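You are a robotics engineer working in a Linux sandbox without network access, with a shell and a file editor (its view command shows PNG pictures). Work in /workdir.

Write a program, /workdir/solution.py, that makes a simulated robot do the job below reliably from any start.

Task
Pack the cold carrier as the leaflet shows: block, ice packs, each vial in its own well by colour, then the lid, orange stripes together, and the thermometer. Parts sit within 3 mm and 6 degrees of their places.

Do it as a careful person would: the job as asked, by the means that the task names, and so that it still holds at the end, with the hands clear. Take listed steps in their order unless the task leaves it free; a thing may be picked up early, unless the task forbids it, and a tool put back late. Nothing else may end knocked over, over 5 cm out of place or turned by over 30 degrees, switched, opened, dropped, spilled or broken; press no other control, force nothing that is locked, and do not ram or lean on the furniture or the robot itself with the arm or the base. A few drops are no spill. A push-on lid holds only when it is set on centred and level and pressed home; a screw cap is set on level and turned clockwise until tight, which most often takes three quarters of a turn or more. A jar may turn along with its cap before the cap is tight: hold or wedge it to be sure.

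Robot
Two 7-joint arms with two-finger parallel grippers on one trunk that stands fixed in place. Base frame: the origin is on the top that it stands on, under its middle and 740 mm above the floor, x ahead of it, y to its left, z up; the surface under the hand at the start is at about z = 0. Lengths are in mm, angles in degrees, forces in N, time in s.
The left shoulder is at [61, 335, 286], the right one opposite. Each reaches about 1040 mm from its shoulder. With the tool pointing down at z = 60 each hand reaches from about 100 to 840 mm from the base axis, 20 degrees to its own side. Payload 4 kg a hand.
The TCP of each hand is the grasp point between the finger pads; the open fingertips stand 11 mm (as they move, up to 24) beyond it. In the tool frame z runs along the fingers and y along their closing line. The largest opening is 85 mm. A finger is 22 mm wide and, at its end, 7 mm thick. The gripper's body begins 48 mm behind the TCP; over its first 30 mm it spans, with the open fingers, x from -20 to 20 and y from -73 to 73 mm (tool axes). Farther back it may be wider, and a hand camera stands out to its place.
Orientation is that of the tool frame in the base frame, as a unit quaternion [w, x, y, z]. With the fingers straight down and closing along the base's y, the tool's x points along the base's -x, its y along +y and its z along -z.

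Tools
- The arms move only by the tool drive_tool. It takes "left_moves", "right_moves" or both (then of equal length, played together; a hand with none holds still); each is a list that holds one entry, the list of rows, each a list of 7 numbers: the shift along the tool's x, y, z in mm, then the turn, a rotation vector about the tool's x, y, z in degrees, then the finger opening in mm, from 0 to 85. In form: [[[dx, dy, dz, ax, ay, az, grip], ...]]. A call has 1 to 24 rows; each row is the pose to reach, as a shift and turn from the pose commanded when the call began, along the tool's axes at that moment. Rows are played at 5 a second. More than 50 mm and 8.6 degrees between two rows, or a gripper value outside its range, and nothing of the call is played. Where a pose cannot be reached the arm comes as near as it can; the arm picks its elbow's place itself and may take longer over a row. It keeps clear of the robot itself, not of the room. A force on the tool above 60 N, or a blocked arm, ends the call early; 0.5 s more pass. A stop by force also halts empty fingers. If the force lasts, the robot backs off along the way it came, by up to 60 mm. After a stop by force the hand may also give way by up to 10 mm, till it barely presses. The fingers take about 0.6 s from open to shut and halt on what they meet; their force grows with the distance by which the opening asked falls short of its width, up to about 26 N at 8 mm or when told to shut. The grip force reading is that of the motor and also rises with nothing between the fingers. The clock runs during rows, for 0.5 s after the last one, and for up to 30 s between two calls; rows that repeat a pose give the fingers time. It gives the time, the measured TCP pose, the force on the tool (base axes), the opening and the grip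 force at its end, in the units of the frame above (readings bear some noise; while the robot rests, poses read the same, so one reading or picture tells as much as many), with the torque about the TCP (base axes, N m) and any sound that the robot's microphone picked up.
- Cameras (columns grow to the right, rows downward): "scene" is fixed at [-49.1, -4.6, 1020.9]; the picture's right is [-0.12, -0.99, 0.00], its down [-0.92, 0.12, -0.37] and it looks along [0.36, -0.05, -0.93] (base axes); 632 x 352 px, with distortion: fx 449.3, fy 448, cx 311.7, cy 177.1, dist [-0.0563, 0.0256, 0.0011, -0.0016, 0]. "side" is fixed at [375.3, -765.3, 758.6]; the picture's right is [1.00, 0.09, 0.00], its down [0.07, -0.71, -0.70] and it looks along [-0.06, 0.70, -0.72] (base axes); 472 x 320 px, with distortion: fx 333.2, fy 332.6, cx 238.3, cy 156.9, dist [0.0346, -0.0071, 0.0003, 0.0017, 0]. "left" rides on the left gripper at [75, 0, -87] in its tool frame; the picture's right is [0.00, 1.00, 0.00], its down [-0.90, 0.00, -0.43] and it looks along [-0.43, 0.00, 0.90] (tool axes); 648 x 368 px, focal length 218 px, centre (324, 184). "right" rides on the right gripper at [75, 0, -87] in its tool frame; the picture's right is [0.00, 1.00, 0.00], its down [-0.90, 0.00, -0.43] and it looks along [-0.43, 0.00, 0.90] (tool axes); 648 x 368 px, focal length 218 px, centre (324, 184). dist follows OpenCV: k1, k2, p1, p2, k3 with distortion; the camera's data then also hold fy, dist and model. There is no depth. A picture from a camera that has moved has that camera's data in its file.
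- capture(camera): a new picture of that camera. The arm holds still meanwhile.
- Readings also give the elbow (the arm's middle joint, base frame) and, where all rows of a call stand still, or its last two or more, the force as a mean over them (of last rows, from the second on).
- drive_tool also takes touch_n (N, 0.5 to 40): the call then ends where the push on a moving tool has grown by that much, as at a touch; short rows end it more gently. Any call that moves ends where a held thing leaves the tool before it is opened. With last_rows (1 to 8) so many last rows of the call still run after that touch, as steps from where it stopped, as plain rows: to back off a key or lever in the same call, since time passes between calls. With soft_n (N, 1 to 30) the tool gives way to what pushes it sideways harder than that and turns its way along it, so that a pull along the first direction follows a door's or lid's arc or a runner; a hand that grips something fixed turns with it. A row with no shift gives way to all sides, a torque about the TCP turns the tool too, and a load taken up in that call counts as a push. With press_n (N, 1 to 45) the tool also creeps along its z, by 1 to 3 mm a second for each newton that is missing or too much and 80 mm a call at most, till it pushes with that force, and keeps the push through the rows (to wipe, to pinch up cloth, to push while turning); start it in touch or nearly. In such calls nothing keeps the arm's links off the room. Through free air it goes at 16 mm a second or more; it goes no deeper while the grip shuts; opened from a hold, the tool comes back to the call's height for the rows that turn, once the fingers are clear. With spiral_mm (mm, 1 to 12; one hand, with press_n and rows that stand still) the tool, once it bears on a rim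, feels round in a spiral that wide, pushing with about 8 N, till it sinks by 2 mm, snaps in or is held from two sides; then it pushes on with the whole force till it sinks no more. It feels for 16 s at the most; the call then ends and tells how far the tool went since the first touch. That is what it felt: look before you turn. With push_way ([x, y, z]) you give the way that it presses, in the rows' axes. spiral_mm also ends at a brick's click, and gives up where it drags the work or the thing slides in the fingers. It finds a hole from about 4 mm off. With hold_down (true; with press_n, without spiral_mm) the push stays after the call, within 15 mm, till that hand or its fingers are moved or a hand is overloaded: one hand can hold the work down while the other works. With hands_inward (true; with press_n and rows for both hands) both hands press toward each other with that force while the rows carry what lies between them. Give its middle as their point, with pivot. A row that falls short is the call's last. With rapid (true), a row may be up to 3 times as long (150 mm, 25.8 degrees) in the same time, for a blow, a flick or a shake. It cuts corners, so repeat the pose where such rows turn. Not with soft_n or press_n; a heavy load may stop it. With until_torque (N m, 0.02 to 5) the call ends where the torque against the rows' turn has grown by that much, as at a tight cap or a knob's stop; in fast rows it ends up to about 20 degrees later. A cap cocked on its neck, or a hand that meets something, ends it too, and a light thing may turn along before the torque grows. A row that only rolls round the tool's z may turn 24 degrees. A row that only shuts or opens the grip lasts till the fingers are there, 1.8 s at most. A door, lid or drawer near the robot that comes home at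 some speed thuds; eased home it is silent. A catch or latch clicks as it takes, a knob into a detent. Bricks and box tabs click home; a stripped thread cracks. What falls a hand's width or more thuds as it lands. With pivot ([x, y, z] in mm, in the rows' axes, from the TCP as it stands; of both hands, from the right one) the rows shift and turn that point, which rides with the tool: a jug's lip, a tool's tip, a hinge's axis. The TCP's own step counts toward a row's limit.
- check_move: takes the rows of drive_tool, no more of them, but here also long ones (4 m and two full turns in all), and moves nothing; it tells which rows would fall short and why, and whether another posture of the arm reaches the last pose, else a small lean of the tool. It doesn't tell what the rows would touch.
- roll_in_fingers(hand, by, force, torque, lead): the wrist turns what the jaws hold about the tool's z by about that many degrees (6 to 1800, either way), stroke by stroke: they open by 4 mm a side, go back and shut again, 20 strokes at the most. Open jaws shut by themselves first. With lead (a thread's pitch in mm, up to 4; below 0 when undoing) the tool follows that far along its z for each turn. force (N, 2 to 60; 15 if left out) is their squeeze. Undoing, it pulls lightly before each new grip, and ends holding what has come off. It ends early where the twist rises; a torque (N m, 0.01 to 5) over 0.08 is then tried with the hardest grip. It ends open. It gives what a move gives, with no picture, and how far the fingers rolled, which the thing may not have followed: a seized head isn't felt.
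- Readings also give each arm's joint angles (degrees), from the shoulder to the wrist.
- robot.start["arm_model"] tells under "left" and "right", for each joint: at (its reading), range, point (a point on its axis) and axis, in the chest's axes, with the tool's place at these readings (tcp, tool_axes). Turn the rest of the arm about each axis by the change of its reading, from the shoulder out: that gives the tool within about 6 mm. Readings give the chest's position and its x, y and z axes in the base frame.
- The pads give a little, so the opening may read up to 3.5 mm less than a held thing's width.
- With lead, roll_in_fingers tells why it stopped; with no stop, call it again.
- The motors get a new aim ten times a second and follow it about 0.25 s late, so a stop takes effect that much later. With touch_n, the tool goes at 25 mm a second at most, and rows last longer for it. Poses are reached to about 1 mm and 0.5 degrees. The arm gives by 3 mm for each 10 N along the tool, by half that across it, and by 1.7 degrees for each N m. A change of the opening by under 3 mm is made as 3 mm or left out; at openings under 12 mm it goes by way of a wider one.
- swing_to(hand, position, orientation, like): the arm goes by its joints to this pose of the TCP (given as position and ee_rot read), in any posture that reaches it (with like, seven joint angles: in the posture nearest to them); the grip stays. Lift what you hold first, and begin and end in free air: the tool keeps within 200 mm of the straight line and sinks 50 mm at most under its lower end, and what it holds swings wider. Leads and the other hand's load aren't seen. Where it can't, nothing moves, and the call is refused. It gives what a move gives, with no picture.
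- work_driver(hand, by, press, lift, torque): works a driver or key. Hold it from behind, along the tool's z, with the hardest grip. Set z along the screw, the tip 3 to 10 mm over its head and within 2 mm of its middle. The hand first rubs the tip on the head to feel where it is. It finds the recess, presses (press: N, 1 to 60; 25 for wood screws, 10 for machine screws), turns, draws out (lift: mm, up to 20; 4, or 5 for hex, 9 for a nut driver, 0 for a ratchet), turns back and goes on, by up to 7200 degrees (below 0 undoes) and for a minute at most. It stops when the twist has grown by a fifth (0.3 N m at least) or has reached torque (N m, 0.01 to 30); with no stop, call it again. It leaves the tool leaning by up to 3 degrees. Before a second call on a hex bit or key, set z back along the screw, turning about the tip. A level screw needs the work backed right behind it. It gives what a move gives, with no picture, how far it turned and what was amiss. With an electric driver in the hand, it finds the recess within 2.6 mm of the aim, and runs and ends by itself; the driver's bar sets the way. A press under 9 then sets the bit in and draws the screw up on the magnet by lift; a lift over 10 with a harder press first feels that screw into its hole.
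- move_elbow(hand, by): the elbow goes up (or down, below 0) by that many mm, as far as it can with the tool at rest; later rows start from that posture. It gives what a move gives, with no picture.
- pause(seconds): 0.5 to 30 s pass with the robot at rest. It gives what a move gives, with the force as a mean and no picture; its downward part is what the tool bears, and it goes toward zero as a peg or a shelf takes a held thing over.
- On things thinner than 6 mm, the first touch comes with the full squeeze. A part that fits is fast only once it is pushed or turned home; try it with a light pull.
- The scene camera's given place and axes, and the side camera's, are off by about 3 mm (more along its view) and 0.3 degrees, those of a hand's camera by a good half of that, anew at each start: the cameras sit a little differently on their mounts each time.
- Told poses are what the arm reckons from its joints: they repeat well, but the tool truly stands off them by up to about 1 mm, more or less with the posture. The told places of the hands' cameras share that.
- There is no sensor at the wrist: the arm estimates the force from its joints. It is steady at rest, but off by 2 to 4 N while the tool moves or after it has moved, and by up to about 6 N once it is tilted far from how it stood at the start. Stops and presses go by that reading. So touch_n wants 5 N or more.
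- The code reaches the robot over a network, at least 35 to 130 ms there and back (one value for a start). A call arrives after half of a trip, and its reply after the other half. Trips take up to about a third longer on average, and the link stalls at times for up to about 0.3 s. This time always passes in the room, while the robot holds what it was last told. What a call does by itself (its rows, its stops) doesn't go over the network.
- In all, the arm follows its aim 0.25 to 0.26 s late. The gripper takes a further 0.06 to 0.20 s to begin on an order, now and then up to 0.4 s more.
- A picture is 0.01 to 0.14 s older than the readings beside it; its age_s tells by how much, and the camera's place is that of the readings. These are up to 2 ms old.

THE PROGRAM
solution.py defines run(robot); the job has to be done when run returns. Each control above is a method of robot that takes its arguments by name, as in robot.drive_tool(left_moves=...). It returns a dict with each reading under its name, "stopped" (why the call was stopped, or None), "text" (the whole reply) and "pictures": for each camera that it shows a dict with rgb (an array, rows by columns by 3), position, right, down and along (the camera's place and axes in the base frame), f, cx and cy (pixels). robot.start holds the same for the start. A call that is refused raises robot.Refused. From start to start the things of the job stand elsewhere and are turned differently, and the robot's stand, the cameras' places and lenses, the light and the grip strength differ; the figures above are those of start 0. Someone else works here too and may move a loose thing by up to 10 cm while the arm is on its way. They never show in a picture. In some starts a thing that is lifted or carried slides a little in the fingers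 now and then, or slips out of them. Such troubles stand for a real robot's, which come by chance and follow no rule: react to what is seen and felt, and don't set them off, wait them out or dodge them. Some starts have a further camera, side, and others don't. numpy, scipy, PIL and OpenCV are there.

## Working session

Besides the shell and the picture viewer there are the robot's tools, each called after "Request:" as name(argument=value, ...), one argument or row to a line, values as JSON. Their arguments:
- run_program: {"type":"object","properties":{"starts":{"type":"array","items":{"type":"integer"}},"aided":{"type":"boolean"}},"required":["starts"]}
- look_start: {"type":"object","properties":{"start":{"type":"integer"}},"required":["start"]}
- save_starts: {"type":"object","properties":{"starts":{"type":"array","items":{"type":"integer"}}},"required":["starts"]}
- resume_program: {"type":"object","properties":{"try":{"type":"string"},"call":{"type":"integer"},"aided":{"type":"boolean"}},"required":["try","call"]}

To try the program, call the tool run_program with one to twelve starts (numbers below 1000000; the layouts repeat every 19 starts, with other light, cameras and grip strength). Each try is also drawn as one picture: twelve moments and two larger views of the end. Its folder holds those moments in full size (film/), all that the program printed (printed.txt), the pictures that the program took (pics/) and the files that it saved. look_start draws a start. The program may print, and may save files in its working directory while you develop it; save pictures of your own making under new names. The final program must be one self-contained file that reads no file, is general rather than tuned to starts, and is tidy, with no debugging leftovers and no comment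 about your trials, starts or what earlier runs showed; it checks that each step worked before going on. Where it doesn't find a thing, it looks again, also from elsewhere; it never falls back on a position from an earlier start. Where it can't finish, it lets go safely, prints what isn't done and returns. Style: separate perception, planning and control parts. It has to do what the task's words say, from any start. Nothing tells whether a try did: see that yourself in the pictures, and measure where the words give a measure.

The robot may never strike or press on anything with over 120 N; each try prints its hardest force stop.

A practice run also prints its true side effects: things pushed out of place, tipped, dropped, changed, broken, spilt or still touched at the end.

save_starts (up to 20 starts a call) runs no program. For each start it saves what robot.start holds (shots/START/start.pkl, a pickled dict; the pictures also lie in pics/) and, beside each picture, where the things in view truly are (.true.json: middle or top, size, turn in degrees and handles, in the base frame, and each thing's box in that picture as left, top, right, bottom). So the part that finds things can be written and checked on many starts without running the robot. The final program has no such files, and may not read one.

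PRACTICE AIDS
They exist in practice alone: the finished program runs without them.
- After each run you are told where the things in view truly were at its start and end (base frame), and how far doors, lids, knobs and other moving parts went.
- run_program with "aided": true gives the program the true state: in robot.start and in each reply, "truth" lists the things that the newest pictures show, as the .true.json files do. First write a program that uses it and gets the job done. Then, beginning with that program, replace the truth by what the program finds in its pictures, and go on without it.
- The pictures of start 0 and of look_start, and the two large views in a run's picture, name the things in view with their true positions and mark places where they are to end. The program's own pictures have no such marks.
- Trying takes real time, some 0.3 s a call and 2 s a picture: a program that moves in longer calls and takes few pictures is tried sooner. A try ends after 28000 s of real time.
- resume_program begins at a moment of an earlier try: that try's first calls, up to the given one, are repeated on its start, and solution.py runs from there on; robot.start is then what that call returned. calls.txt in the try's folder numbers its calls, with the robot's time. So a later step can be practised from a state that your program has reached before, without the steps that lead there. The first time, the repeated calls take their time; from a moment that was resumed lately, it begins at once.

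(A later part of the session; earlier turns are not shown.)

```bash
cd /workdir; cat src/a_geometry.py src/b_things.py
```

```text
"""Packs the cold carrier as its leaflet shows.

Lengths are in mm, angles in degrees, poses are 4 x 4 matrices in the base frame. The file has
five parts: geometry, the things of the job, perception, planning and control.
"""
import collections
import contextlib
import copy
import functools
import heapq
import itertools
from dataclasses import dataclass, field

import cv2
import numpy as np
from numpy.linalg import inv, norm
from scipy.optimize import least_squares
from scipy.spatial.transform import Rotation

# ======================================================================================
# Geometry
# ======================================================================================


def shift(x=0.0, y=0.0, z=0.0):
    pose = np.eye(4)
    pose[:3, 3] = x, y, z
    return pose


def turn(x=0.0, y=0.0, z=0.0):
    """The pose that turns by a rotation vector."""
    pose = np.eye(4)
    pose[:3, :3] = cv2.Rodrigues(np.radians([x, y, z]))[0]
    return pose


def rotation_vector(pose):
    return np.degrees(Rotation.from_matrix(pose[:3, :3]).as_rotvec())


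def carry(pose, points):
    """Points of a pose's own frame in the outer frame; a stack of poses gives a stack."""
    if pose.ndim == 2:
        return points @ pose[:3, :3].T + pose[:3, 3]
    return points @ pose[:, :3, :3].transpose(0, 2, 1) + pose[:, None, :3, 3]


def heading(vector):
    return np.degrees(np.arctan2(vector[1], vector[0]))


def wrap(angle):
    return (angle + 180) % 360 - 180


def tilt(pose):
    """The angle between a pose's z axis and straight up."""
    return np.degrees(np.arccos(np.clip(pose[2, 2], -1, 1)))


def apart(first, second):
    """The distance and the angle between two poses."""
    between = inv(first) @ second
    return norm(between[:3, 3]), norm(rotation_vector(between))


def unit(vectors):
    return vectors / np.maximum(norm(vectors, axis=-1, keepdims=True), 1e-9)


def spots(xs, ys, zs):
    return np.array(list(itertools.product(xs, ys, zs)), float)


class Prism:
    """An upright prism whose section is a rounded rectangle or a circle. Its upper and lower
    edges are rounded off by the bevel."""

    def __init__(self, length, width, radius, bottom, top, x=0.0, y=0.0, bevel=0.0):
        self.radius, self.bottom, self.top, self.bevel = radius, bottom, top, bevel
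        self.middle = np.array([x, y, (bottom + top) / 2])
        self.half = np.array([length, width, top - bottom]) / 2
        self.core = self.half[:2] - radius

    def ring(self, spacing):
        """Points round the section, their outward normals and the length that each stands for."""
        points, normals, lengths = [], [], []
        for quarter, corner in enumerate(self.core * [[1, 1], [-1, 1], [-1, -1], [1, -1]]):
            out = np.array([np.cos(quarter * np.pi / 2), np.sin(quarter * np.pi / 2)])
            back = np.array([out[1], -out[0]])
            straight, arc = 2 * self.core[1 - quarter % 2], self.radius * np.pi / 2
            count = int(np.ceil(straight / spacing))
            for k in range(count):
                points.append(corner + self.radius * out + back * straight * (k + 0.5) / count)
                normals.append(out)
                lengths.append(straight / count)
            count = round(arc / spacing) if self.core.any() else max(2, round(arc / spacing))
            for k in range(count):
                angle = (quarter + (k + 0.5) / count) * np.pi / 2
                normals.append([np.cos(angle), np.sin(angle)])
                points.append(corner + self.radius * np.array(normals[-1]))
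                lengths.append(arc / count)
        return np.array(points) + self.middle[:2], np.array(normals), np.array(lengths)

    def flank(self, eyes, side):
        """Where the section's outline turns away from each eye, on its left or right side."""
        eyes = eyes[:, :2] - self.middle[:2]
        point = np.zeros_like(eyes)
        for _ in range(3):
            normal = unit(point - eyes)[:, ::-1] * [-side, side]
            point = np.sign(normal) * self.core + self.radius * normal
        return point + self.middle[:2], (np.abs(eyes) > self.half[:2] + 5).any(axis=1)

    def distance(self, points):
        """The distance of points from the prism, below zero inside it."""
        offset = np.abs(points - self.middle)
        flat = offset[..., :2] - self.core
        sideways = (np.hypot(*np.moveaxis(np.maximum(flat, 0), -1, 0))
                    + np.minimum(flat.max(axis=-1), 0) - self.radius)
        upward = offset[..., 2] - self.half[2]
        return (np.hypot(np.maximum(sideways, 0), np.maximum(upward, 0))
                + np.minimum(np.maximum(sideways, upward), 0))

    def hides(self, points, eye, margin):
        """Whether the prism, grown by the margin, stands between each point and the eye."""
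        start, ray = points - self.middle, eye - points + 1e-9
        half = self.half + margin
        if self.core.any():
            half[:2] -= 0.3 * self.radius * (margin < 0)
        ends = np.array([(-half - start) / ray, (half - start) / ray])
        enter = np.maximum(ends.min(axis=0).max(axis=-1), 0)
        leave = np.minimum(ends.max(axis=0).min(axis=-1), 1)
        if self.core.any():
            return enter < leave
        start, ray = start[..., :2], ray[..., :2]
        nearest = np.clip(-(start * ray).sum(-1) / (ray * ray).sum(-1), enter, leave)
        return (enter < leave) & (norm(start + nearest[..., None] * ray, axis=-1) < half[0])

    def surface(self, spacing):
        """Points all over the prism's sides and ends."""
        ring = self.ring(spacing)[0] - self.middle[:2]
        levels = np.linspace(-1, 1, 1 + int(np.ceil(2 * self.half[2] / spacing)))
        scales = np.linspace(1, 0, 1 + int(np.ceil(self.half[:2].min() / spacing)))[1:]
        rings = [(1, level) for level in levels] + list(itertools.product(scales, (-1, 1)))
        return self.middle + np.vstack([
            np.column_stack([ring * scale, np.full(len(ring), level * self.half[2])])
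            for scale, level in rings])


def cylinder(diameter, bottom, top, x=0.0, y=0.0, bevel=0.0):
    return Prism(diameter, diameter, diameter / 2, bottom, top, x, y, bevel)


# ======================================================================================
# The things of the job. Each has its frame in the middle of its foot, with z up.
# ======================================================================================

UPRIGHT = [(0, 0)]


@dataclass(eq=False)
class Shape:
    solids: list                                 # prisms that make up its body
    marks: list = field(default_factory=list)    # (flat prism, 1 if darker inside, -1 if lighter)
    patches: list = field(default_factory=list)  # (colour, points that show it)
    rests: list = (UPRIGHT,)                     # groups of tilts (about x, y), likeliest first
    steady: tuple = ((0, 0),)                    # tilts with which it can be set down
    sinks: tuple = (0,)                          # how deep it may stand in a board
    sure: float = 0.45                           # the share of edges that leaves no doubt
    seams: tuple = ()                            # heights at which solids meet without an edge
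    marks_only: bool = False                     # the solids' edges are not to be seen
    outlines: dict = field(default_factory=dict)

    def __post_init__(self):
        self.skin = np.vstack([solid.surface(min(12.0, solid.half.max())) for solid in self.solids])
        self.middle = (self.skin.min(axis=0) + self.skin.max(axis=0)) / 2
        self.height = self.skin[:, 2].max()
        self.girth = np.ptp(self.skin[:, :2], axis=0).min()
        self.reach = norm(self.skin - self.middle, axis=1).max()
        self.round = not any(solid.core.any() for solid in self.solids)
        self.probes = self.middle + self.reach * spots(*([[0], [0], (-1, 1)] if self.round
                                                         else [(-1, 1), [0], (0, 1)]))


@dataclass(eq=False)
class Thing:
    name: str
    shape: Shape
    pose: np.ndarray = None
    last_place: np.ndarray = None                # where it was when it was lost
    turn_known: bool = False                     # of the thermometer: its needle has been seen
    doubtful: bool = False                       # the pictures bear its pose out only weakly
    refuted: list = field(default_factory=list)  # places where it seemed to be but wasn't

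    @property
    def middle(self):
        return carry(self.pose, self.shape.middle)


WELLS = {"green": (-34, 14), "red": (0, 14), "white": (34, 14),
         "yellow": (-34, -14), "black": (0, -14), "blue": (34, -14)}
SLOTS = (-68, 68)
PORT = (56, 34)
BOARD_TOP = 16
NEEDLE_ANGLE = 30

BASE = Shape(
    [Prism(195.1, 115.1, 11.3, 0.7, 41.7), Prism(170.2, 89.2, 2.3, 41.7, 52)],
    [(Prism(99.4, 55.2, 0, 51.5, 51.5), 1), (Prism(160, 6, 0, 42.4, 42.4, y=-53), 0)]
    + [(Prism(19.3, 57, 0, 51.5, 51.5, x=x), 1) for x in SLOTS],
    [("orange", spots((-70, -35, 0, 35, 70), [-53], [42.5])),
     ("dark", spots((-70, 0, 70), (-36, 36), [52]))])
BLOCK = Shape(
    [Prism(97, 53.2, 1.5, 1, 42)],
    [(cylinder(14.3, 42, 42, x, y), 1) for x, y in WELLS.values()],
    [("dim", spots((-34, 0, 34), (-14, 14), [42])), ("plain", spots((-17, 17), (-14, 14), [42]))],
    rests=[UPRIGHT, [(25, 0), (0, 20)], [(90, 0), (0, 90), (180, 0)]],
    steady=((0, 0), (90, 0), (0, 90)))
ICE_PACK = Shape(
    [Prism(17.9, 55.6, 5, 2.5, 63.5)],
    patches=[("ice", spots((-5, 5), (-22, 0, 22), (20, 40, 60)))],
    rests=[UPRIGHT, [(0, 90), (90, 0)], [(0, 35), (0, 70), (45, 0)]],
    steady=((0, 0), (90, 0)), sinks=(0, 12), sure=0.4)
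LID = Shape(
    [Prism(196, 116, 12.8, 0, 69.3), Prism(58, 15.1, 2.2, 70, 92.5)],
    [(cylinder(18.5, 69.8, 69.8, *PORT), -1), (cylinder(6, 69.8, 69.8, *PORT), 1)],
    [("navy", spots((-88, -50, 88), (-48, 0, 48), [70])), ("dark", spots((-20, 0, 20), [0], [92])),
     ("plain", spots((52, 60), (30, 38), [70]))],
    rests=[UPRIGHT, [(18, 0), (-18, 0), (0, 14), (0, -14)]])
VIAL = [cylinder(13, 39, 50), cylinder(12.4, 12, 37), cylinder(12, 1.5, 12)]
VIALS = {colour: Shape(
    VIAL, seams=(12, 37, 39) if colour == "white" else (),
    patches=[("plain", spots([0], [0], (43, 49))) if colour == "white" else
             (colour, spots([0], [0], (16, 24, 31, 43, 49)))],
    rests=[UPRIGHT, [(90, 0)], [(180, 0), (60, 0), (120, 0)]],
    steady=((0, 0), (90, 0)), sinks=(0, 12), sure=0.4)
    for colour in WELLS}
THERMOMETER = Shape(
    [cylinder(32, 34, 48, bevel=1.5), cylinder(4, 0.5, 36, bevel=2)],
    [(cylinder(28.8, 48, 48), -1)],
    rests=[UPRIGHT + [(180, 0)], [(90, 0)], [(40, 0), (68, 0)]],
    steady=((90, 0), (180, 0)), sinks=(12,), sure=0.4)
BOARD = Shape(
    [Prism(260, 280, 6, 0, 15.5)],
    patches=[("cream", np.vstack([spots((-120, 120), (-130, -65, 0, 65, 130), [16]),
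                                  spots((-60, 0, 60), (-130, 130), [16])]))])
VIAL_HOLES = Shape(
    BOARD.solids, [(cylinder(14.5, 16, 16, x, y), 1) for x in (-75, 0, 75) for y in (-25, -90)],
    marks_only=True)
VIAL_BOARD = Shape(BOARD.solids + [cylinder(16, 16, 38, 75, 75)], VIAL_HOLES.marks, BOARD.patches)
LEAFLET = Shape(
    [Prism(420, 300, 0, -100, 0, y=150)], [(Prism(420, 300, 0, 0, 0, y=150), -1)],
    [("cream", spots((-205, -70, 70, 205), (5, 50), [0]))], marks_only=True)
# Finer shapes for what shows only from as near as a thing in the fingers is.
CLOSE_UPS = {
    ICE_PACK: Shape(ICE_PACK.solids, [(Prism(13.6, 51.6, 3, 66, 66), 0)], ICE_PACK.patches),
    THERMOMETER: Shape(THERMOMETER.solids, THERMOMETER.marks + [(cylinder(2.6, 48.5, 48.5), 1)])}
LEAFLET_STANCE = shift(z=5) @ turn(z=-90) @ turn(x=60)

# The leaflet: each part in its order, with its seat in the frame of the carrier's base, the part
# that has the hole for it, and how deep it goes into that hole.
Step = collections.namedtuple("Step", "seat support depth")
STEPS = {"block": Step(shift(z=24), "base", 28),
         "first ice pack": Step(shift(SLOTS[0], 0, 16), "base", 36),
         "second ice pack": Step(shift(SLOTS[1], 0, 16), "base", 36),
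         **{f"{colour} vial": Step(shift(*well, 40), "block", 26) for colour, well in WELLS.items()},
         "lid": Step(shift(z=42), "base", 10),
         "thermometer": Step(shift(*PORT, 78), "lid", 35)}


def symmetries(shape):
    """The turns that leave a shape looking the same."""
    if shape.round:
        return [turn(z=angle) for angle in range(0, 360, 15)]
    turns = {LID: [], BLOCK: [(0, 0, 180)], ICE_PACK: [(0, 0, 180), (180, 0, 0), (0, 180, 0)]}[shape]
    return [shift(*shape.middle) @ turn(*axes) @ shift(*-shape.middle) for axes in [(0, 0, 0)] + turns]
```

```bash
cd /workdir; cat src/c_perception.py
```

```text
# ======================================================================================
# Perception
# ======================================================================================

HUES = {"red": (0, 18), "orange": (-38, 16), "yellow": (-79, 16), "green": (-140, 22),
        "blue": (120, 16), "navy": (137, 12), "ice": (156, 10)}
SHADES = {"cream": (0, 0.25), "plain": (-0.5, -0.1), "dim": (0.2, -0.3), "dark": (-0.15, -0.5),
          "black": (-0.15, -0.5)}
CAMERA_MOUNT = shift(75.1, 0, -87.1) @ turn(y=-25.49) @ turn(z=90)


def fingertip(opening):
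    """How far the fingertips stand beyond the TCP."""
    return np.sqrt(57.15 ** 2 - (opening / 2 - 5.8) ** 2) - 32.8


def finger_pieces(opening):
    """The corners of the convex pieces of both fingers, in the tool frame."""
    y, z = opening / 2, fingertip(opening)
    pad = [(11, y, z), (11, y + 7, z), (11, y + 8, z - 38), (11, y, z - 38)]
    links = [(12, y + 7, z - 19), (12, y + 12, z - 19), (13.5, y + 32, z - 52),
             (13.5, y / 2 + 54, -100), (19.5, 5, -88), (19.5, y + 1, z - 42)]
    return [np.vstack([np.multiply(piece, (x, side, 1)) for x in (-1, 1)])
            for piece in (pad, links) for side in (-1, 1)]


def sample(image, uv, smooth=True):
    """The image's values at a two-dimensional array of places."""
    return cv2.remap(image, uv.astype(np.float32), None,
                     cv2.INTER_LINEAR if smooth else cv2.INTER_NEAREST)


class View:
    """A picture of a hand camera with the camera's pose, and what is derived from it."""

    def __init__(self, picture, camera, opening):
        self.camera, self.eye = camera, camera[:3, 3]
        self.distance = self.eye[2]  # about how far away the things in it are
        self.focal = picture["f"]
        self.centre = np.array([picture["cx"], picture["cy"]]) - 0.5
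        self.rgb = picture["rgb"].astype(np.float32)
        red, green, blue = np.moveaxis(self.rgb, -1, 0)
        self.channels = np.dstack([0.3 * red + 0.59 * green + 0.11 * blue,
                                   1.5 * (red - green), 0.75 * (red + green) - 1.5 * blue])
        self.channels[..., 1:] = cv2.GaussianBlur(self.channels[..., 1:], (0, 0), 0.6)
        self.clear = self._clear_of_gripper(opening)
        self.edges, self.noise = self._find_edges()
        self.maps, self.spreads = {}, {}

    def _clear_of_gripper(self, opening):
        clear = np.ones(self.rgb.shape[:2], np.uint8)
        for piece in finger_pieces(opening):
            uv = self.pixels(carry(inv(CAMERA_MOUNT), piece))
            cv2.fillConvexPoly(clear, cv2.convexHull(np.round(uv).astype(np.int32)), 0)
        clear[int(self.centre[1] + 0.64 * self.focal):] = 0
        return cv2.erode(clear, np.ones((5, 5)), borderValue=0)

    def _find_edges(self):
        """Thin edges as vectors of their doubled angle, and the slope that the grain causes."""
        smooth = cv2.GaussianBlur(self.channels, (0, 0), 0.8)
        dx, dy = (cv2.Sobel(smooth, cv2.CV_32F, *order, scale=1 / 8) for order in ((1, 0), (0, 1)))
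        doubled = (dx * dx - dy * dy).sum(axis=2) + 2j * (dx * dy).sum(axis=2)
        slope, angle = np.sqrt(np.abs(doubled)), np.angle(doubled)
        noise = max(1.5, 2.0 * float(np.median(slope[self.clear > 0])))
        grid = np.dstack(np.indices(slope.shape)[::-1])
        across = np.dstack([np.cos(angle / 2), np.sin(angle / 2)])
        near, far = ([sample(slope, grid + side * step * across) for side in (-1, 1)]
                     for step in (1.0, 3.0))
        ridge = (slope - np.minimum(*far)).clip(0) * (slope >= np.maximum(*near)) * self.clear
        weight = ridge ** 2 / (ridge ** 2 + noise ** 2)
        return np.dstack([weight * np.cos(angle), weight * np.sin(angle)]), noise

    def spread_edges(self, blur):
        """The edges, widened so that a line that passes nearby still meets them."""
        if blur not in self.spreads:
            spread = cv2.GaussianBlur(self.edges, (0, 0), blur) * (2.5 * blur)
            self.spreads[blur] = spread / np.maximum(norm(spread, axis=2, keepdims=True), 1)
        return self.spreads[blur]

    def likeness(self, colour):
        """How much each pixel has that colour, from 0 to 1, whatever the light is like."""
        if "chroma" not in self.maps:
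            logs = np.log(cv2.GaussianBlur(self.rgb, (0, 0), 0.6) + 5)
            chroma = (logs[..., 0] - logs[..., 1]) + 1j * (logs[..., 2] - logs[..., 1])
            grey = (np.abs(chroma + 0.12j) < 0.2) & (self.clear > 0)
            cast = np.median(chroma[grey].real) + 1j * np.median(chroma[grey].imag)
            self.maps["chroma"] = chroma - cast
            self.maps["light"] = logs[..., 1] - np.median(logs[..., 1][grey])
        if colour not in self.maps:
            chroma, light = self.maps["chroma"], self.maps["light"]
            vivid = np.clip((np.abs(chroma) - 0.14) / 0.16, 0, 1)
            if colour in HUES:
                hue, width = HUES[colour]
                like = vivid * np.exp(-0.5 * (wrap(np.angle(chroma, deg=True) - hue) / width) ** 2)
            else:
                start, full = SHADES[colour]
                like = (1 - vivid) * np.clip((light - start) / (full - start), 0, 1)
            self.maps[colour] = like.astype(np.float32)
        return self.maps[colour]

    def from_tool(self, tool):
        """A copy of the view that is told in the frame of the tool, to look at its load."""
        view = copy.copy(self)
        view.camera = inv(tool) @ self.camera
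        view.eye, view.distance = view.camera[:3, 3], 160
        return view

    def past(self, load):
        """A copy of the view with the part masked out that a thing in the hand covers."""
        kept = np.ones_like(self.clear)
        for solid in load.shape.solids:
            uv = self.pixels(carry(inv(self.camera) @ load.pose, solid.surface(12)))
            cv2.fillConvexPoly(kept, cv2.convexHull(np.round(uv).astype(np.int32)), 0)
        view = copy.copy(self)
        view.clear = self.clear * cv2.erode(kept, np.ones((7, 7)))
        view.edges, view.spreads = self.edges * view.clear[..., None], {}
        return view

    def without(self, things):
        """A copy of the view that lacks the edges which these things account for."""
        kept = np.ones_like(self.clear)
        for thing in things:
            outline = Outline.of(thing.shape, 2.0)
            points, _, uv, _, length = (a[0] for a in outline.project(self, thing.pose[None]))
            shown = (length > 0) & (outline.large | (thing.shape.reach < 30))
            shown[shown] = ~outline.hidden(self, thing.pose, points[shown], [])
            columns, rows = np.round(uv[shown]).astype(int).T
            kept[rows, columns] = 0
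            if thing.shape is LEAFLET:
                face = carry(inv(self.camera) @ thing.pose, LEAFLET.marks[0][0].surface(30))
                if (face[:, 2] > 20).any():
                    corners = np.round(self.pixels(face[face[:, 2] > 20])).astype(np.int32)
                    cv2.fillConvexPoly(kept, cv2.convexHull(corners), 0)
        view = copy.copy(self)
        view.edges, view.spreads = self.edges * cv2.erode(kept, np.ones((5, 5)))[..., None], {}
        return view

    def colours(self, image, points):
        """The values of an image of this view at points of the base frame."""
        uv = self.pixels(carry(inv(self.camera), points))
        return np.concatenate([sample(image, uv[None, first:first + 30000])[0]
                               for first in range(0, len(uv), 30000)])

    def pixels(self, points):
        """Where points of the camera's frame lie in the picture."""
        return points[..., :2] / np.maximum(points[..., 2:], 1) * self.focal + self.centre

    def shows(self, points):
        """Whether points of the base frame lie in the picture, clear of the gripper."""
        uv = self.pixels(carry(inv(self.camera), np.reshape(points, (-1, 3))))
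        column, row = np.round(uv).astype(int).T
        rows, columns = self.clear.shape
        return self.clear[row.clip(0, rows - 1), column.clip(0, columns - 1)] > 0

    def is_near(self, points, shape):
        """Whether a shape at each of the points is near enough to be worth looking for."""
        return norm(points - self.eye, axis=1) < 1.35 * self.distance + shape.reach

    def hidden(self, points, things):
        """Whether one of the things stands in front of each point of the base frame."""
        hidden = np.zeros(points.shape[:-1], bool)
        for thing in things:
            back = inv(thing.pose)
            own, eye = carry(back, points), carry(back, self.eye)
            for solid in thing.shape.solids:
                hidden |= solid.hides(own, eye, 0.5 if solid.top > 20 else -0.5)
        return hidden


class Outline:
    """Points along all the edges that a shape may show."""

    def __init__(self, shape, spacing):
        self.shape = shape
        solids = [] if shape.marks_only else shape.solids
        rings = [(solid, height, face, 1, 0) for solid in solids
                 for height, face in ((solid.top, 1), (solid.bottom, -1))
                 if solid.half[:2].max() > spacing / 2 and height not in shape.seams]
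        rings += [(mark, mark.top, 1, 0, darker) for mark, darker in shape.marks]
        rows = [[x, y, height, -ny, nx, 0, nx * sided, ny * sided, face, length, darker,
                 prism.bevel, prism.half.max() > 20]
                for prism, height, face, sided, darker in rings
                for (x, y), (nx, ny), length in zip(*prism.ring(spacing))]
        self.flanks = []
        for solid, side in itertools.product(solids, (-1, 1)):
            count = int(np.ceil(2 * solid.half[2] / spacing))
            length = 2 * (solid.half[2] - solid.bevel) / count
            self.flanks.append((solid, side, slice(len(rows), len(rows) + count)))
            rows += [[0, 0, solid.bottom + solid.bevel + (k + 0.5) * length, 0, 0, 1, 0, 0, 0,
                      length, 0, 0, solid.half.max() > 20] for k in range(count)]
        rows = np.array(rows, np.float32)
        self.points, self.tangents, self.sides = rows[:, :3], rows[:, 3:6], rows[:, 6:8]
        self.faces, self.lengths, self.darker, self.bevels = rows[:, 8:12].T
        self.large = rows[:, 12] > 0

    @classmethod
    def of(cls, shape, spacing):
        if spacing not in shape.outlines:
            shape.outlines[spacing] = cls(shape, spacing)
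        return shape.outlines[spacing]

    def project(self, view, poses):
        """For a stack of poses: the points in the shape's frame and in the camera's, their
        pixels, the edges' directions there, and the length in pixels that each point shows."""
        local = (inv(view.camera) @ poses).astype(np.float32)
        eyes = -np.einsum("nij,ni->nj", local[:, :3, :3], local[:, :3, 3])
        beside = eyes[:, :2] @ self.sides.T - (self.points[:, :2] * self.sides).sum(axis=1)
        over = (eyes[:, 2:] - self.points[:, 2]) * self.faces
        facing = (beside > 0) | (over > 0)
        points = np.tile(self.points, (len(poses), 1, 1))
        if self.bevels.any():
            slant = np.arctan2(np.abs(over) * (beside * over < 0), np.abs(beside))
            points[..., :2] += (self.bevels * (np.sin(slant) - 1))[..., None] * self.sides
            points[..., 2] += self.bevels * (np.cos(slant) - 1) * self.faces
        for solid, side, span in self.flanks:
            place, outside = solid.flank(eyes, side)
            points[:, span, :2], facing[:, span] = place[:, None], outside[:, None]
        seen = carry(local, points)
        depth = np.maximum(seen[..., 2:], 1)
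        rays = seen[..., :2] / depth
        tangents = self.tangents @ local[:, :3, :3].transpose(0, 2, 1)
        along = (tangents[..., :2] - rays * tangents[..., 2:]) * (view.focal / depth)
        scale = np.hypot(along[..., 0], along[..., 1]) + 1e-6
        uv = rays * view.focal + view.centre.astype(np.float32)
        length = facing * sample(view.clear, uv, smooth=False) * scale * self.lengths
        return points, seen, uv, along / scale[..., None], length

    def hidden(self, view, pose, points, others):
        """Which of the points the shape's own body or other things hide."""
        eye = carry(inv(pose), view.eye)
        hidden = view.hidden(carry(pose, points), others)
        for solid in self.shape.solids:
            hidden |= solid.hides(points, eye, -1.2)
        return hidden


def in_sight(shape, poses, view):
    """The indices of the poses that the view shows from nearby, in handy portions."""
    middles = carry(poses, shape.middle[None])[:, 0]
    chosen = np.flatnonzero(view.is_near(middles, shape) & (view.shows(middles) | (shape.reach > 80)))
    return [chosen[first:first + 2000] for first in range(0, len(chosen), 2000)]


def rate_places(shape, places, views):
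    """A quick measure of how many of the views show any edges round each place."""
    sums = np.zeros((2, len(places)))
    for view in views:
        blur = 0.5 * shape.reach * view.focal / view.distance
        clear_edges = (norm(view.edges, axis=2) > 0.55).astype(np.float32)
        busy = np.minimum(cv2.GaussianBlur(clear_edges, (0, 0), blur) * blur / 0.5, 1)
        shown = view.shows(places) & view.is_near(places, shape)
        if shown.any():
            sums[:, shown] += [view.colours(busy, places[shown]), np.ones(shown.sum())]
    return sums[0] / (sums[1] + 0.3)


def rate_colours(shape, poses, views):
    """A quick measure of how well the views show the shape's colours at each pose."""
    sums = np.zeros((2, max(1, len(shape.patches)), len(poses)))
    for view in views if shape.patches else ():
        for part in in_sight(shape, poses, view):
            local = inv(view.camera) @ poses[part]
            for index, (colour, points) in enumerate(shape.patches):
                uv = view.pixels(carry(local, points))
                clear = sample(view.clear, uv, smooth=False)
                sums[0, index, part] += (sample(view.likeness(colour), uv) * clear).mean(axis=1)
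                sums[1, index, part] += clear.mean(axis=1)
    return (sums[0] / (sums[1] + 0.3)).mean(axis=0)


def rate_edges(shape, poses, views, step):
    """A quick measure of how well the views show the shape's edges within a step of each pose."""
    outline = Outline.of(shape, max(9.0, round(shape.reach / 2.5)))
    matched, total = np.zeros((2, len(poses)))
    for view in views:
        blur = max(0.7, round(step * view.focal / view.distance * 0.8) / 2)
        for part in in_sight(shape, poses, view):
            _, _, uv, along, length = outline.project(view, poses[part])
            matched[part] += (edge_match(view, blur, uv, along) * length).sum(axis=1)
            total[part] += length.sum(axis=1)
    return matched / (total + 2 * shape.reach)


def edge_match(view, blur, uv, along):
    """1 where the picture has an edge in that direction, -1 where one runs across it."""
    found = sample(view.spread_edges(blur), uv)
    x, y = along[..., 0], along[..., 1]
    return found[..., 0] * (y * y - x * x) - found[..., 1] * (2 * x * y)


def judge(shape, pose, views, others, held=False):
    """The share of the shape's visible edges and colours that the views bear out, and the
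    length of those edges in pixels. Edges across the main direction count apart, since a long
    line alone proves little. Of a held thing, those from finger to finger count most."""
    outline = Outline.of(shape, 2.0 if shape.reach < 50 else 5.0)
    matched, total = np.zeros((2, 2))
    colours = np.zeros((len(shape.patches), 2))
    for view in views:
        points, _, uv, along, length = outline.project(view, pose[None])
        if not length.any():
            continue
        length = length[0] * ~outline.hidden(view, pose, points[0], others)
        doubled = (along[0] @ [1, 1j]) ** 2
        lengthwise = doubled.real < 0.5 if held else (doubled * np.conj(doubled @ length)).real > 0
        groups = np.array([lengthwise, ~lengthwise]) * length
        matched += groups @ edge_match(view, 0.9, uv, along)[0]
        total += groups.sum(axis=1)
        for sums, (colour, points) in zip(colours, shape.patches):
            points = carry(pose, points)
            shown = view.shows(points) & ~view.hidden(points, others)
            sums += view.colours(view.likeness(colour), points) @ shown, shown.sum()
    colour = np.mean([like / count for like, count in colours if count] or [1.0])
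    weights = (0.3, 0.7) if held else (0.6, 0.4)
    return matched / (total + shape.reach / 2) @ weights, colour, total.sum()


def clutter(shape, pose, views):
    """The share of a shape's surroundings that is covered with edges."""
    ring = cylinder(2, 0, 0).ring(0.17)[1] @ np.eye(2, 3)
    points = carry(pose, shape.middle) + np.vstack([ring * (shape.reach + gap) for gap in (8, 14, 20, 26)])
    busy = np.concatenate([norm(view.colours(view.spread_edges(0.9), points), axis=1)[view.shows(points)]
                           for view in views]) > 0.45
    return busy.sum() / (len(busy) + 1)


def find_steps(view, uv, normals, darker, reach):
    """The distance along each normal to the clearest step in colour, and its clearness."""
    offsets = np.arange(-reach - 2, reach + 2.01, 0.25)
    line = uv[:, None] + offsets[:, None] * normals[:, None]
    aside = normals[:, None, ::-1] * [0.7, -0.7]
    profile = (sample(view.channels, line + aside) + sample(view.channels, line - aside)) / 2
    kernel = np.arange(-7, 8) * np.exp(-0.5 * (np.arange(-7, 8) / 2.4) ** 2)
    change = cv2.filter2D(profile, -1, kernel[None] * 4 / (kernel @ np.arange(-7, 8)))
    slope = norm(change, axis=2) * (change[..., 0] * darker[:, None] >= 0)
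    before, here, after = slope[:, 7:-9], slope[:, 8:-8], slope[:, 9:-7]
    merit = np.sqrt(here) * np.exp(-(offsets[8:-8] / reach) ** 2) * (here > before) * (here >= after)
    best = np.arange(len(uv)), merit.argmax(axis=1)
    before, here, after = before[best], here[best], after[best]
    fraction = 0.5 * (before - after) / np.minimum(before - 2 * here + after, -1e-6)
    clearness = (merit[best] > 0) * here ** 2 / (here ** 2 + (2 * view.noise) ** 2)
    return offsets[8:-8][best[1]] + 0.25 * fraction.clip(-1, 1), clearness


def fit(shape, guess, views, others, freedom, reaches=(4, 3, 2, 1.5, 1.5), pivot=None):
    """Moves a guessed pose till the shape's edges lie on those of the views.

    freedom tells how far the pivot, by default the shape's middle, may shift along, and the
    shape turn about, the axes of the views' frame.
    """
    outline = Outline.of(shape, 2.0 if shape.reach < 50 else 5.0)
    pivot = shape.middle if pivot is None else pivot
    middle = carry(guess, pivot)
    stiffness = np.diag(1 / np.square(freedom, dtype=float))
    pose, change, hidden = guess, np.zeros(6), {}
    for reach in reaches:
        rows, misses, weights = [], [], []
        for view in views:
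            points, seen, uv, along, length = (a[0] for a in outline.project(view, pose[None]))
            if not length.any():
                continue
            if view not in hidden or reach == reaches[2]:
                hidden[view] = outline.hidden(view, pose, points, others)
            use = (length > 0.2) & ~hidden[view]
            if not use.any():
                continue
            normals, seen = along[use, ::-1] * [-1, 1], seen[use]
            offset, clearness = find_steps(view, uv[use], normals, outline.darker[use], reach)
            depthwise = -(normals * seen[:, :2]).sum(axis=1) / seen[:, 2]
            pull = np.column_stack([normals, depthwise]) * view.focal / seen[:, 2:]
            pull = pull @ view.camera[:3, :3].T
            lever = (points[use] - pivot) @ pose[:3, :3].T
            rows.append(np.hstack([pull, np.radians(np.cross(lever, pull))]))
            misses.append(offset)
            weights.append(clearness * np.minimum(length[use], 3) * (1 + np.abs(outline.darker[use])))
        if not rows:
            break
        rows, misses, weights = np.vstack(rows), np.concatenate(misses), np.concatenate(weights)
        step = np.zeros(6)
        for scale in reach * np.array([0.6, 0.4, 0.25, 0.25]):
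            weighted = rows.T * (weights / (1 + ((misses - rows @ step) / scale) ** 2) ** 2)
            step = np.linalg.solve(weighted @ rows + stiffness, weighted @ misses - stiffness @ change)
        change += step
        pose = shift(*(middle + change[:3])) @ turn(*change[3:]) @ shift(*-middle) @ guess
    return pose


def best_apart(poses, scores, count, spacing, shape):
    """The best poses, leaving out those that nearly repeat a better one."""
    order = np.argsort(-scores)[:40 * count]
    probes = carry(poses[order], shape.probes).reshape(len(order), -1)
    kept, open_ = [], np.ones(len(order), bool)
    while open_.any() and len(kept) < count:
        kept.append(open_.argmax())
        open_ &= np.abs(probes - probes[kept[-1]]).max(axis=1) > spacing
    return poses[order[kept]], scores[order[kept]]


def search(shape, poses, views, step, freedom):
    """The likeliest poses of a shape, closed in on from a stack of poses that lie a step apart."""
    colours = rate_colours(shape, poses, views)
    likely = colours >= (0.6 if shape.reach < 150 else 0.4) * colours.max()
    poses = poses[likely]
    scores = rate_edges(shape, poses, views, step) + 0.5 * colours[likely]
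    dice = np.random.default_rng(0)
    loose = np.array(freedom) > 1
    beam, finalists = (90, 14) if shape.reach < 40 else (30, 5)
    while step > 1.2:
        poses, scores = best_apart(poses, scores, beam, 1.5 * step, shape)
        step, beam = step / 1.6, max(finalists, int(beam / 1.6))
        for _ in range(2):
            moves = dice.uniform(-1, 1, (len(poses), 24, 6)) * loose * step
            moves[:, 0] = 0
            turns = Rotation.from_rotvec(moves[..., 3:].reshape(-1, 3) / shape.reach).as_matrix()
            trials = np.repeat(poses, 24, axis=0)
            middles = carry(trials, shape.middle[None])[:, 0] + moves[..., :3].reshape(-1, 3)
            trials[:, :3, :3] = turns @ trials[:, :3, :3]
            trials[:, :3, 3] = middles - trials[:, :3, :3] @ shape.middle
            rated = rate_edges(shape, trials, views, step) + 0.5 * rate_colours(shape, trials, views)
            rated = rated.reshape(-1, 24)
            poses = trials.reshape(-1, 24, 4, 4)[np.arange(len(poses)), rated.argmax(axis=1)]
            scores = rated.max(axis=1)
    return best_apart(poses, scores, finalists, 4, shape)[0]


def stances(shape, tilts, step):
    """Poses of a shape that rests at the origin with one of the tilts, facing any way."""
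    poses = []
    for lean in tilts:
        pose = turn(*lean)
        middle, low = carry(pose, shape.middle), carry(pose, shape.skin)[:, 2].min()
        pose = shift(-middle[0], -middle[1], -low * any(lean)) @ pose
        count = int(np.ceil(2 * np.pi * shape.reach / (1.5 * step)))
        if shape.round and lean[0] % 180 == 0:
            count = 1
        poses += [turn(z=360 * k / count) @ pose for k in range(count)]
    return np.array(poses)


def calibrate(pictures):
    """How a hand camera truly sits in its told frame, from pictures of the open finger pads."""
    lines = [((7, 42.87, 11.45), (-7, 42.87, 11.45), 10, 1),
             ((-11, 42.87, 4), (-11, 42.87, -23), 14, 1),
             ((11, 44.25, 4), (11, 44.25, -23), 14, -1),
             ((11, 49.5, -8), (11, 49.5, -23), 8, 1),
             ((11, 46, -26.13), (11, 48.5, -26.13), 4, -1)]
    points = np.vstack([np.linspace(first, last, count) for first, last, count, _ in lines])
    tangents = np.vstack([[np.subtract(last, first)] * count for first, last, count, _ in lines])
    darker = np.concatenate([[sign] * count for _, _, count, sign in lines])
    points, tangents = (np.vstack([half, half * [1, -1, 1]]) for half in (points, unit(tangents)))
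    darker = np.concatenate([darker, -darker])

    def solve(view):
        def project(error, spots_):
            return view.pixels(carry(inv(CAMERA_MOUNT @ shift(*error[:3]) @ turn(*error[3:6])), spots_))

        error = np.zeros(7)
        for reach in (7, 4, 2.5, 2):
            uv = project(error, points)
            normals = unit(project(error, points + 0.1 * tangents) - uv)[:, ::-1] * [-1, 1]
            normals *= darker[:, None]
            offset, clearness = find_steps(view, uv, normals, np.ones(len(uv)), reach)
            found = uv + offset[:, None] * normals
            error = least_squares(lambda e: np.concatenate([
                np.sqrt(clearness) * (((found - project(e, points)) * normals).sum(1) - e[6]) / 0.15,
                e / [1.2, 1.2, 1.2, 0.1, 0.1, 0.1, 0.3]]), error, loss="soft_l1").x
        return error

    error = np.median([solve(View(picture, np.eye(4), 85)) for picture in pictures], axis=0)
    return shift(*error[:3]) @ turn(*error[3:6])
```

```bash
cd /workdir; cat src/d_scene.py
```

```text
TABLE = (50, 680, -620, 640)
FREE = (20, 20, 20, 20, 20, 20)
LEVEL = (20, 20, 10, 0.1, 0.1, 20)
ON_TABLE = (20, 20, 1, 0.1, 0.1, 20)


def around(point, reach):
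    """The part of the table within reach of a point, as (x0, x1, y0, y1)."""
    return (max(point[0] - reach, TABLE[0] - 60), point[0] + reach,
            point[1] - reach, point[1] + reach)


def about_middle(shape, pose, rotation):
    """The pose after a turn, given in the base frame's axes, about the shape's middle."""
    middle = carry(pose, shape.middle)
    return shift(*middle) @ rotation @ shift(*-middle) @ pose


def levelled(shape, pose):
    """The pose laid flat on the face that it nearly rests on; None if it clearly leans."""
    faces = np.vstack([np.eye(3), -np.eye(3)])
    if shape.round:
        faces = np.array([[0, 0, 1], [0, 0, -1], unit(pose[2, :3] * [1, 1, 0])])
    up = pose[:3, :3] @ faces[(faces @ pose[2, :3]).argmax()]
    if up[2] < np.cos(np.radians(14)):
        return None
    return about_middle(shape, pose, turn(*np.degrees(np.cross(up, [0, 0, 1]))))


def cap_end_up(pose, views, others):
    """A lying vial's pose with z toward the cap, which is the end that looks like the label."""
    shape = VIALS["white"]
    bands = spots([0], [0], (3.5, 6, 8, 19, 25, 31, 42, 44, 46.5))
    contrast = np.zeros((2, 2))
    for view in views:
        points = carry(pose, bands)
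        aside = np.cross(np.cross(pose[:3, 2], view.eye - points), pose[:3, 2])
        points += 6 * unit(aside)
        shown = (view.shows(points) & ~view.hidden(points, others)).reshape(3, 3)
        seen = np.log(view.colours(view.rgb, points) + 5).reshape(3, 3, 3)
        if shown.any(axis=1).all():
            low, label, high = (band[part].mean(axis=0) for band, part in zip(seen, shown))
            contrast += [[norm(low - label), 1], [norm(high - label), 1]]
    if contrast[0, 0] >= contrast[1, 0]:
        return pose
    return pose @ shift(z=shape.height) @ turn(x=180)


def read_needle(pose, views):
    """The thermometer's pose, turned as its red needle tells; None if the face isn't seen."""
    angles = np.radians(np.arange(360))
    rays = np.column_stack([np.cos(angles), np.sin(angles), np.zeros(360)])
    redness, count = np.zeros(360), 0
    for view in views:
        hub = carry(pose, np.array([0, 0, THERMOMETER.height]))
        if unit(view.eye - hub) @ pose[:3, 2] < 0.5 or norm(view.eye - hub) > 260:
            continue
        face = spots(*[np.arange(-2, 2.1, 0.2)] * 2, [0]) @ pose[:3, :3].T + hub
        if not view.shows(hub + 10 * rays @ pose[:3, :3].T).all():
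            continue
        dark = -view.colours(view.channels, face)[:, 0]
        weights = np.maximum(dark - np.percentile(dark, 85), 0) + 1e-6
        hub = weights @ face / weights.sum()
        for radius in np.arange(3.5, 9.1, 0.5):
            seen = view.colours(view.channels, hub + radius * rays @ pose[:3, :3].T)
            seen = seen[:, 1] - 0.5 * seen[:, 0]
            redness += seen - np.median(seen)
            count += 1
    if not count or redness.max() < 8 * count:
        return None
    peak = np.maximum(redness - 0.6 * redness.max(), 0)
    return pose @ turn(z=heading(peak @ rays) - NEEDLE_ANGLE)


def measure_load(load, views, opening, down):
    """The pose of a thing in the fingers, from views in the tool's frame; None if not seen.

    The pads fix it along their closing line. It can only turn about that line and slide on them,
    most likely in the direction down, and it may have done so just before the last view.
    """
    shape = CLOSE_UPS.get(load.shape, load.shape)
    pinch = np.array([0, 0, fingertip(opening) - 6])
    pivot = carry(inv(load.pose), pinch)
    down = unit(down * [1, 0, 1])
    across = np.cross([0, 1, 0], down)
    freedom = np.append(np.abs(down) + [0.1, 0.3, 0.1], [0.1, 0.8, 0.1])

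    def oddness(aside, sunk, angle):
        return (np.minimum(0.025 * aside ** 2, 0.12) + np.maximum(0.002 * sunk, -0.01 * sunk)
                + 0.003 * np.abs(angle))

    def support(pose, view):
        edges, colour, _ = judge(shape, pose, [view], [], held=True)
        return edges * min(1, colour + 0.25)

    def rate(guess):
        pose = fit(shape, guess, views[-1:], [], freedom, (2.5, 2, 1.5, 1.5), pivot)
        slid = carry(pose, pivot) - pinch
        earlier = max(support(pose, views[0]), support(load.pose, views[0]))
        return ((support(pose, views[-1]) + earlier) / 2
                - oddness(slid @ across, slid @ down, apart(pose, load.pose)[1]), pose)

    moves = spots(np.arange(-6, 6.1, 1.5), np.arange(-4.5, 15.1, 1.5), np.arange(-40, 41, 2.5))
    slides = np.tile(np.eye(4), (len(moves), 1, 1))
    slides[:, :3, :3] = Rotation.from_rotvec(moves[:, 2:] * [0, 1, 0], degrees=True).as_matrix()
    slides[:, :3, 3] = pinch + moves[:, :2] @ [across, down]
    slides = slides @ shift(*-pinch) @ load.pose
    scores = rate_edges(shape, slides, views[-1:], 1.5) - oddness(*moves.T)
    rated = [rate(guess) for guess in (load.pose, *best_apart(slides, scores, 10, 2, shape)[0])]
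    score, pose = max(rated, key=lambda pair: pair[0])
    measure_load.scores = rated[0], max(rated[1:], key=lambda pair: pair[0])
    return pose if score > 0.12 else None


class Scene:
    """Where the things are, as far as the pictures have shown it."""

    def __init__(self):
        shapes = {"base": BASE, "leaflet": LEAFLET, "lid": LID, "first board": BOARD,
                  "second board": BOARD, "block": BLOCK, "first ice pack": ICE_PACK,
                  "second ice pack": ICE_PACK}
        shapes.update({f"{colour} vial": shape for colour, shape in VIALS.items()
                       if colour != "white"})
        shapes.update({"thermometer": THERMOMETER, "white vial": VIALS["white"]})
        self.things = {name: Thing(name, shape) for name, shape in shapes.items()}
        self.holes = []  # places where a board has, or may have, a hole

    def known(self, *left_out):
        return [thing for thing in self.things.values()
                if thing.pose is not None and thing not in left_out]

    def missing(self):
        return [thing for thing in self.things.values() if thing.pose is None]

    def seat(self, name):
        """The pose in which a part is to end, from that of the part that takes it."""
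        seat, support, _ = STEPS[name]
        carrier, holder = self.things["base"].pose, self.things[support]
        if support in STEPS and holder.pose is not None:
            options = [holder.pose @ turned @ inv(STEPS[support].seat)
                       for turned in symmetries(holder.shape)]
            carrier = min(options, key=lambda option: apart(option, carrier)[1])
        return carrier @ seat

    def is_seated(self, name):
        """Whether a part sits all the way down in its own hole."""
        thing, support = self.things[name], STEPS[name].support
        if thing.pose is None or (support in STEPS and not self.is_seated(support)):
            return False
        seat, top = self.seat(name), np.array([0, 0, thing.shape.height])
        pose = min((thing.pose @ turned for turned in symmetries(thing.shape)),
                   key=lambda pose: apart(pose, seat)[1])
        off = carry(pose, top) - carry(seat, top)
        return (norm(off[:2]) < 5 and abs(off[2]) < 2.8
                and apart(pose, seat)[1] < (16 if thing.shape.round else 5))

    def needle_error(self):
        """How far the thermometer is turned from the way that the leaflet shows."""
        turned = inv(self.seat("thermometer")) @ self.things["thermometer"].pose
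        return heading(turned[:, 0])

    def is_done(self, name):
        thing = self.things[name]
        return self.is_seated(name) and not (thing.turn_known and abs(self.needle_error()) > 3.5)

    def ground(self, places, thing):
        """The height of what a thing would rest on at each place."""
        heights = np.zeros(len(places))
        for other in self.known(thing):
            if other.shape.reach > max(50, 0.9 * thing.shape.reach) and tilt(other.pose) < 10:
                own = carry(inv(other.pose), places)
                for solid in other.shape.solids:
                    own[:, 2] = solid.middle[2]
                    over = (solid.distance(own) < 0) & (solid.half[:2].min() > 20)
                    heights = np.maximum(heights, over * (other.pose[2, 3] + solid.top))
        return heights

    def places(self, thing, views, area, step):
        """Points a step apart on the surfaces of the area, where the thing might be."""
        shape = thing.shape
        places = spots(np.arange(area[0], area[1] + step, step),
                       np.arange(area[2], area[3] + step, step), [0])
        for twin in self.known(thing):
            if twin.shape is shape:
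                places = places[norm(places[:, :2] - twin.middle[:2], axis=1) > 0.9 * shape.girth]
        for place in thing.refuted:
            places = places[norm(places[:, :2] - place[:2], axis=1) > 30]
        if thing.name in STEPS:
            seated = thing.name == "lid" and self.is_seated("lid")
            places[:, 2] = thing.pose[2, 3] if seated else self.ground(places, thing)
        if shape.reach < 80:
            busy = rate_places(shape, places + [0, 0, 15], views)
            places = places[busy >= 0.4 * busy.max()]
        return places

    def guesses(self, thing, tilts, places, step):
        """The poses in which the thing rests with one of the tilts at one of the places."""
        if thing.shape is LEAFLET:
            rests = np.array([turn(z=yaw) @ LEAFLET_STANCE for yaw in range(-12, 13, 4)])
        else:
            rests = stances(thing.shape, tilts, step)
        poses = np.repeat(rests, len(places), axis=0)
        poses[:, :3, 3] += np.tile(places, (len(rests), 1))
        standing = (poses[:, 2, 2] > 0.99) & (poses[:, 2, 3] > 10)
        return np.vstack([poses[~standing]] + [shift(z=-sink) @ poses[standing]
                                               for sink in thing.shape.sinks])

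    def rate(self, thing, guess, views, bare):
        """Fits the thing from a guess; gives how well the pictures bear it out, and the pose.

        A small thing outside the carrier has to show in the bare views, which lack the edges
        of all other things, and has to stand out from its surroundings.
        """
        shape, others = thing.shape, self.known(thing)
        loose = len(shape.rests) > 1
        poses = [fit(shape, guess, views, others, FREE if loose else ON_TABLE)]
        flats = [levelled(shape, pose) for pose in (poses[0], guess) if loose]
        for flat in [flat for flat in flats if flat is not None][:1]:
            poses.append(fit(shape, flat, views, others, LEVEL, (3, 2, 1.5, 1.5)))
        rated = []
        for bonus, pose in zip((0, 0.08 if shape is THERMOMETER else 0.03), poses):
            alone = shape.reach < 50 and not self.in_carrier(carry(pose, shape.middle))
            edges, colour, _ = judge(shape, pose, bare if alone else views, others)
            edges -= 2 * max(0, clutter(shape, pose, bare) - 0.04) if alone else 0
            rated.append(((edges + bonus) * min(1, colour + 0.25) * self.has_room(thing, pose), pose))
        return max(rated, key=lambda pair: pair[0])

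    def in_carrier(self, point):
        base = self.things["base"].pose
        return base is not None and (np.abs(carry(inv(base), point))[:2] < BASE.solids[0].half[:2]).all()

    def has_room(self, thing, pose):
        """Whether the thing can have that pose without being in the table or in another thing."""
        shape = thing.shape
        if shape is LEAFLET:
            return True
        skin, middle = carry(pose, shape.skin), carry(pose, shape.middle)
        top = skin[skin[:, 2] > skin[:, 2].max() - 3]
        for other in self.known(thing):
            if abs(other.shape.reach - shape.reach) < 5 and norm(other.middle - middle) < 0.8 * shape.girth:
                return False
            if other.shape.reach > shape.reach + 10:
                own = carry(inv(other.pose), top)
                gaps = np.min([solid.distance(own) for solid in other.shape.solids], axis=0)
                if gaps.min() < -5 or gaps.max() < 6:
                    return False
        return skin[:, 2].min() > -5

    def find(self, thing, views, area, hints=()):
        """Looks for the thing in the area and at the hinted poses; tells if it was found."""
        shape = thing.shape
        others = self.known(thing)
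        bare = [view.without(others) for view in views]
        step = np.clip(round(shape.reach / 6), 5, 20)
        rated = [self.rate(thing, pose, views, bare) for pose in hints]
        places = self.places(thing, bare, area, step) if area else None
        for tilts in shape.rests if area else ():
            freedom = (ON_TABLE if len(shape.rests) == 1 else
                       LEVEL if tilts is shape.rests[0] else FREE)
            guesses = self.guesses(thing, tilts, places, step)
            rated += [self.rate(thing, pose, views, bare)
                      for pose in search(shape, guesses, bare, step, freedom)]
            if max(score for score, _ in rated) > shape.sure:
                break
        self.rated = rated
        score, pose = max(rated, key=lambda pair: pair[0])
        if score < 0.7 * shape.sure:
            return False
        if shape in VIALS.values() and tilt(pose) > 25:
            pose = cap_end_up(pose, views, others)
        if shape.round and 3 < tilt(pose) < 177:
            pose = pose @ turn(z=heading(pose[2]))
        needle = read_needle(pose, views) if shape is THERMOMETER and tilt(pose) < 60 else None
        thing.pose, thing.turn_known = pose if needle is None else needle, needle is not None
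        thing.doubtful = score < shape.sure
        return True

    def lose(self, thing):
        thing.last_place, thing.pose = thing.middle, None

    def follow_carrier(self, views):
        """Finds the carrier again, with all that is in it; tells if it was found."""
        seated = [self.things[name] for name in STEPS if self.is_seated(name)]
        lead = self.things["lid" if self.is_seated("lid") else "base"]
        before = lead.pose
        if not self.find(lead, views, around(lead.middle, 120), [before]):
            return False
        if apart(lead.pose, before)[1] > 90:  # it looks much the same from either end
            self.find(lead, views, None, [lead.pose @ turn(z=180)])
        if apart(lead.pose, before)[1] > 90:
            lead.pose = lead.pose @ turn(z=180)
        for thing in seated + [self.things["base"]]:
            if thing is not lead:
                thing.pose = lead.pose @ inv(before) @ thing.pose
        return True

    def refine_block(self, views):
        """Measures where the seated block lies within the play of its pocket."""
        block = self.things["block"]
        pose = fit(BLOCK, self.seat("block"), views, self.known(block), (1, 1, 1, 0.1, 0.1, 1))
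        block.pose = pose if max(apart(pose, self.seat("block"))) < 2.5 else self.seat("block")

    def review(self, views, *left_out):
        """Notes which of the other parts in the views have been moved."""
        for thing in self.known(*left_out):
            if thing.name not in STEPS or self.is_seated(thing.name):
                continue
            others = self.known(thing)
            if judge(thing.shape, thing.pose, views, others)[2] < 6 * thing.shape.reach:
                continue
            bare = [view.without(others) for view in views]
            if self.rate(thing, thing.pose, views, bare)[0] < 0.5 * thing.shape.sure:
                before = thing.pose
                if self.find(thing, views, around(thing.middle, 120)) and thing.doubtful:
                    thing.pose = before

    def find_missing(self, views):
        for thing in self.missing():
            if self.find(thing, views, TABLE) and thing.shape is BOARD:
                self._tell_boards_apart(views)
            if thing.shape is ICE_PACK and thing.pose is not None:
                self.holes += list(carry(thing.pose, spots([0], (-20, 20), [0])))

    def _tell_boards_apart(self, views):
        """Gives the holes and the post to the board, and the end of it, that shows them best."""
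        boards = [thing for thing in self.known() if thing.shape is BOARD]
        if len(boards) == 2:
            options = [(board, board.pose @ turn(z=yaw)) for board in boards for yaw in (0, 180)]
            board, pose = max(options, key=lambda option: judge(
                VIAL_HOLES, option[1], views, self.known(option[0]))[0])
            board.shape, board.pose = VIAL_BOARD, pose
            self.holes += [carry(pose, hole.middle) for hole, _ in VIAL_BOARD.marks]
```

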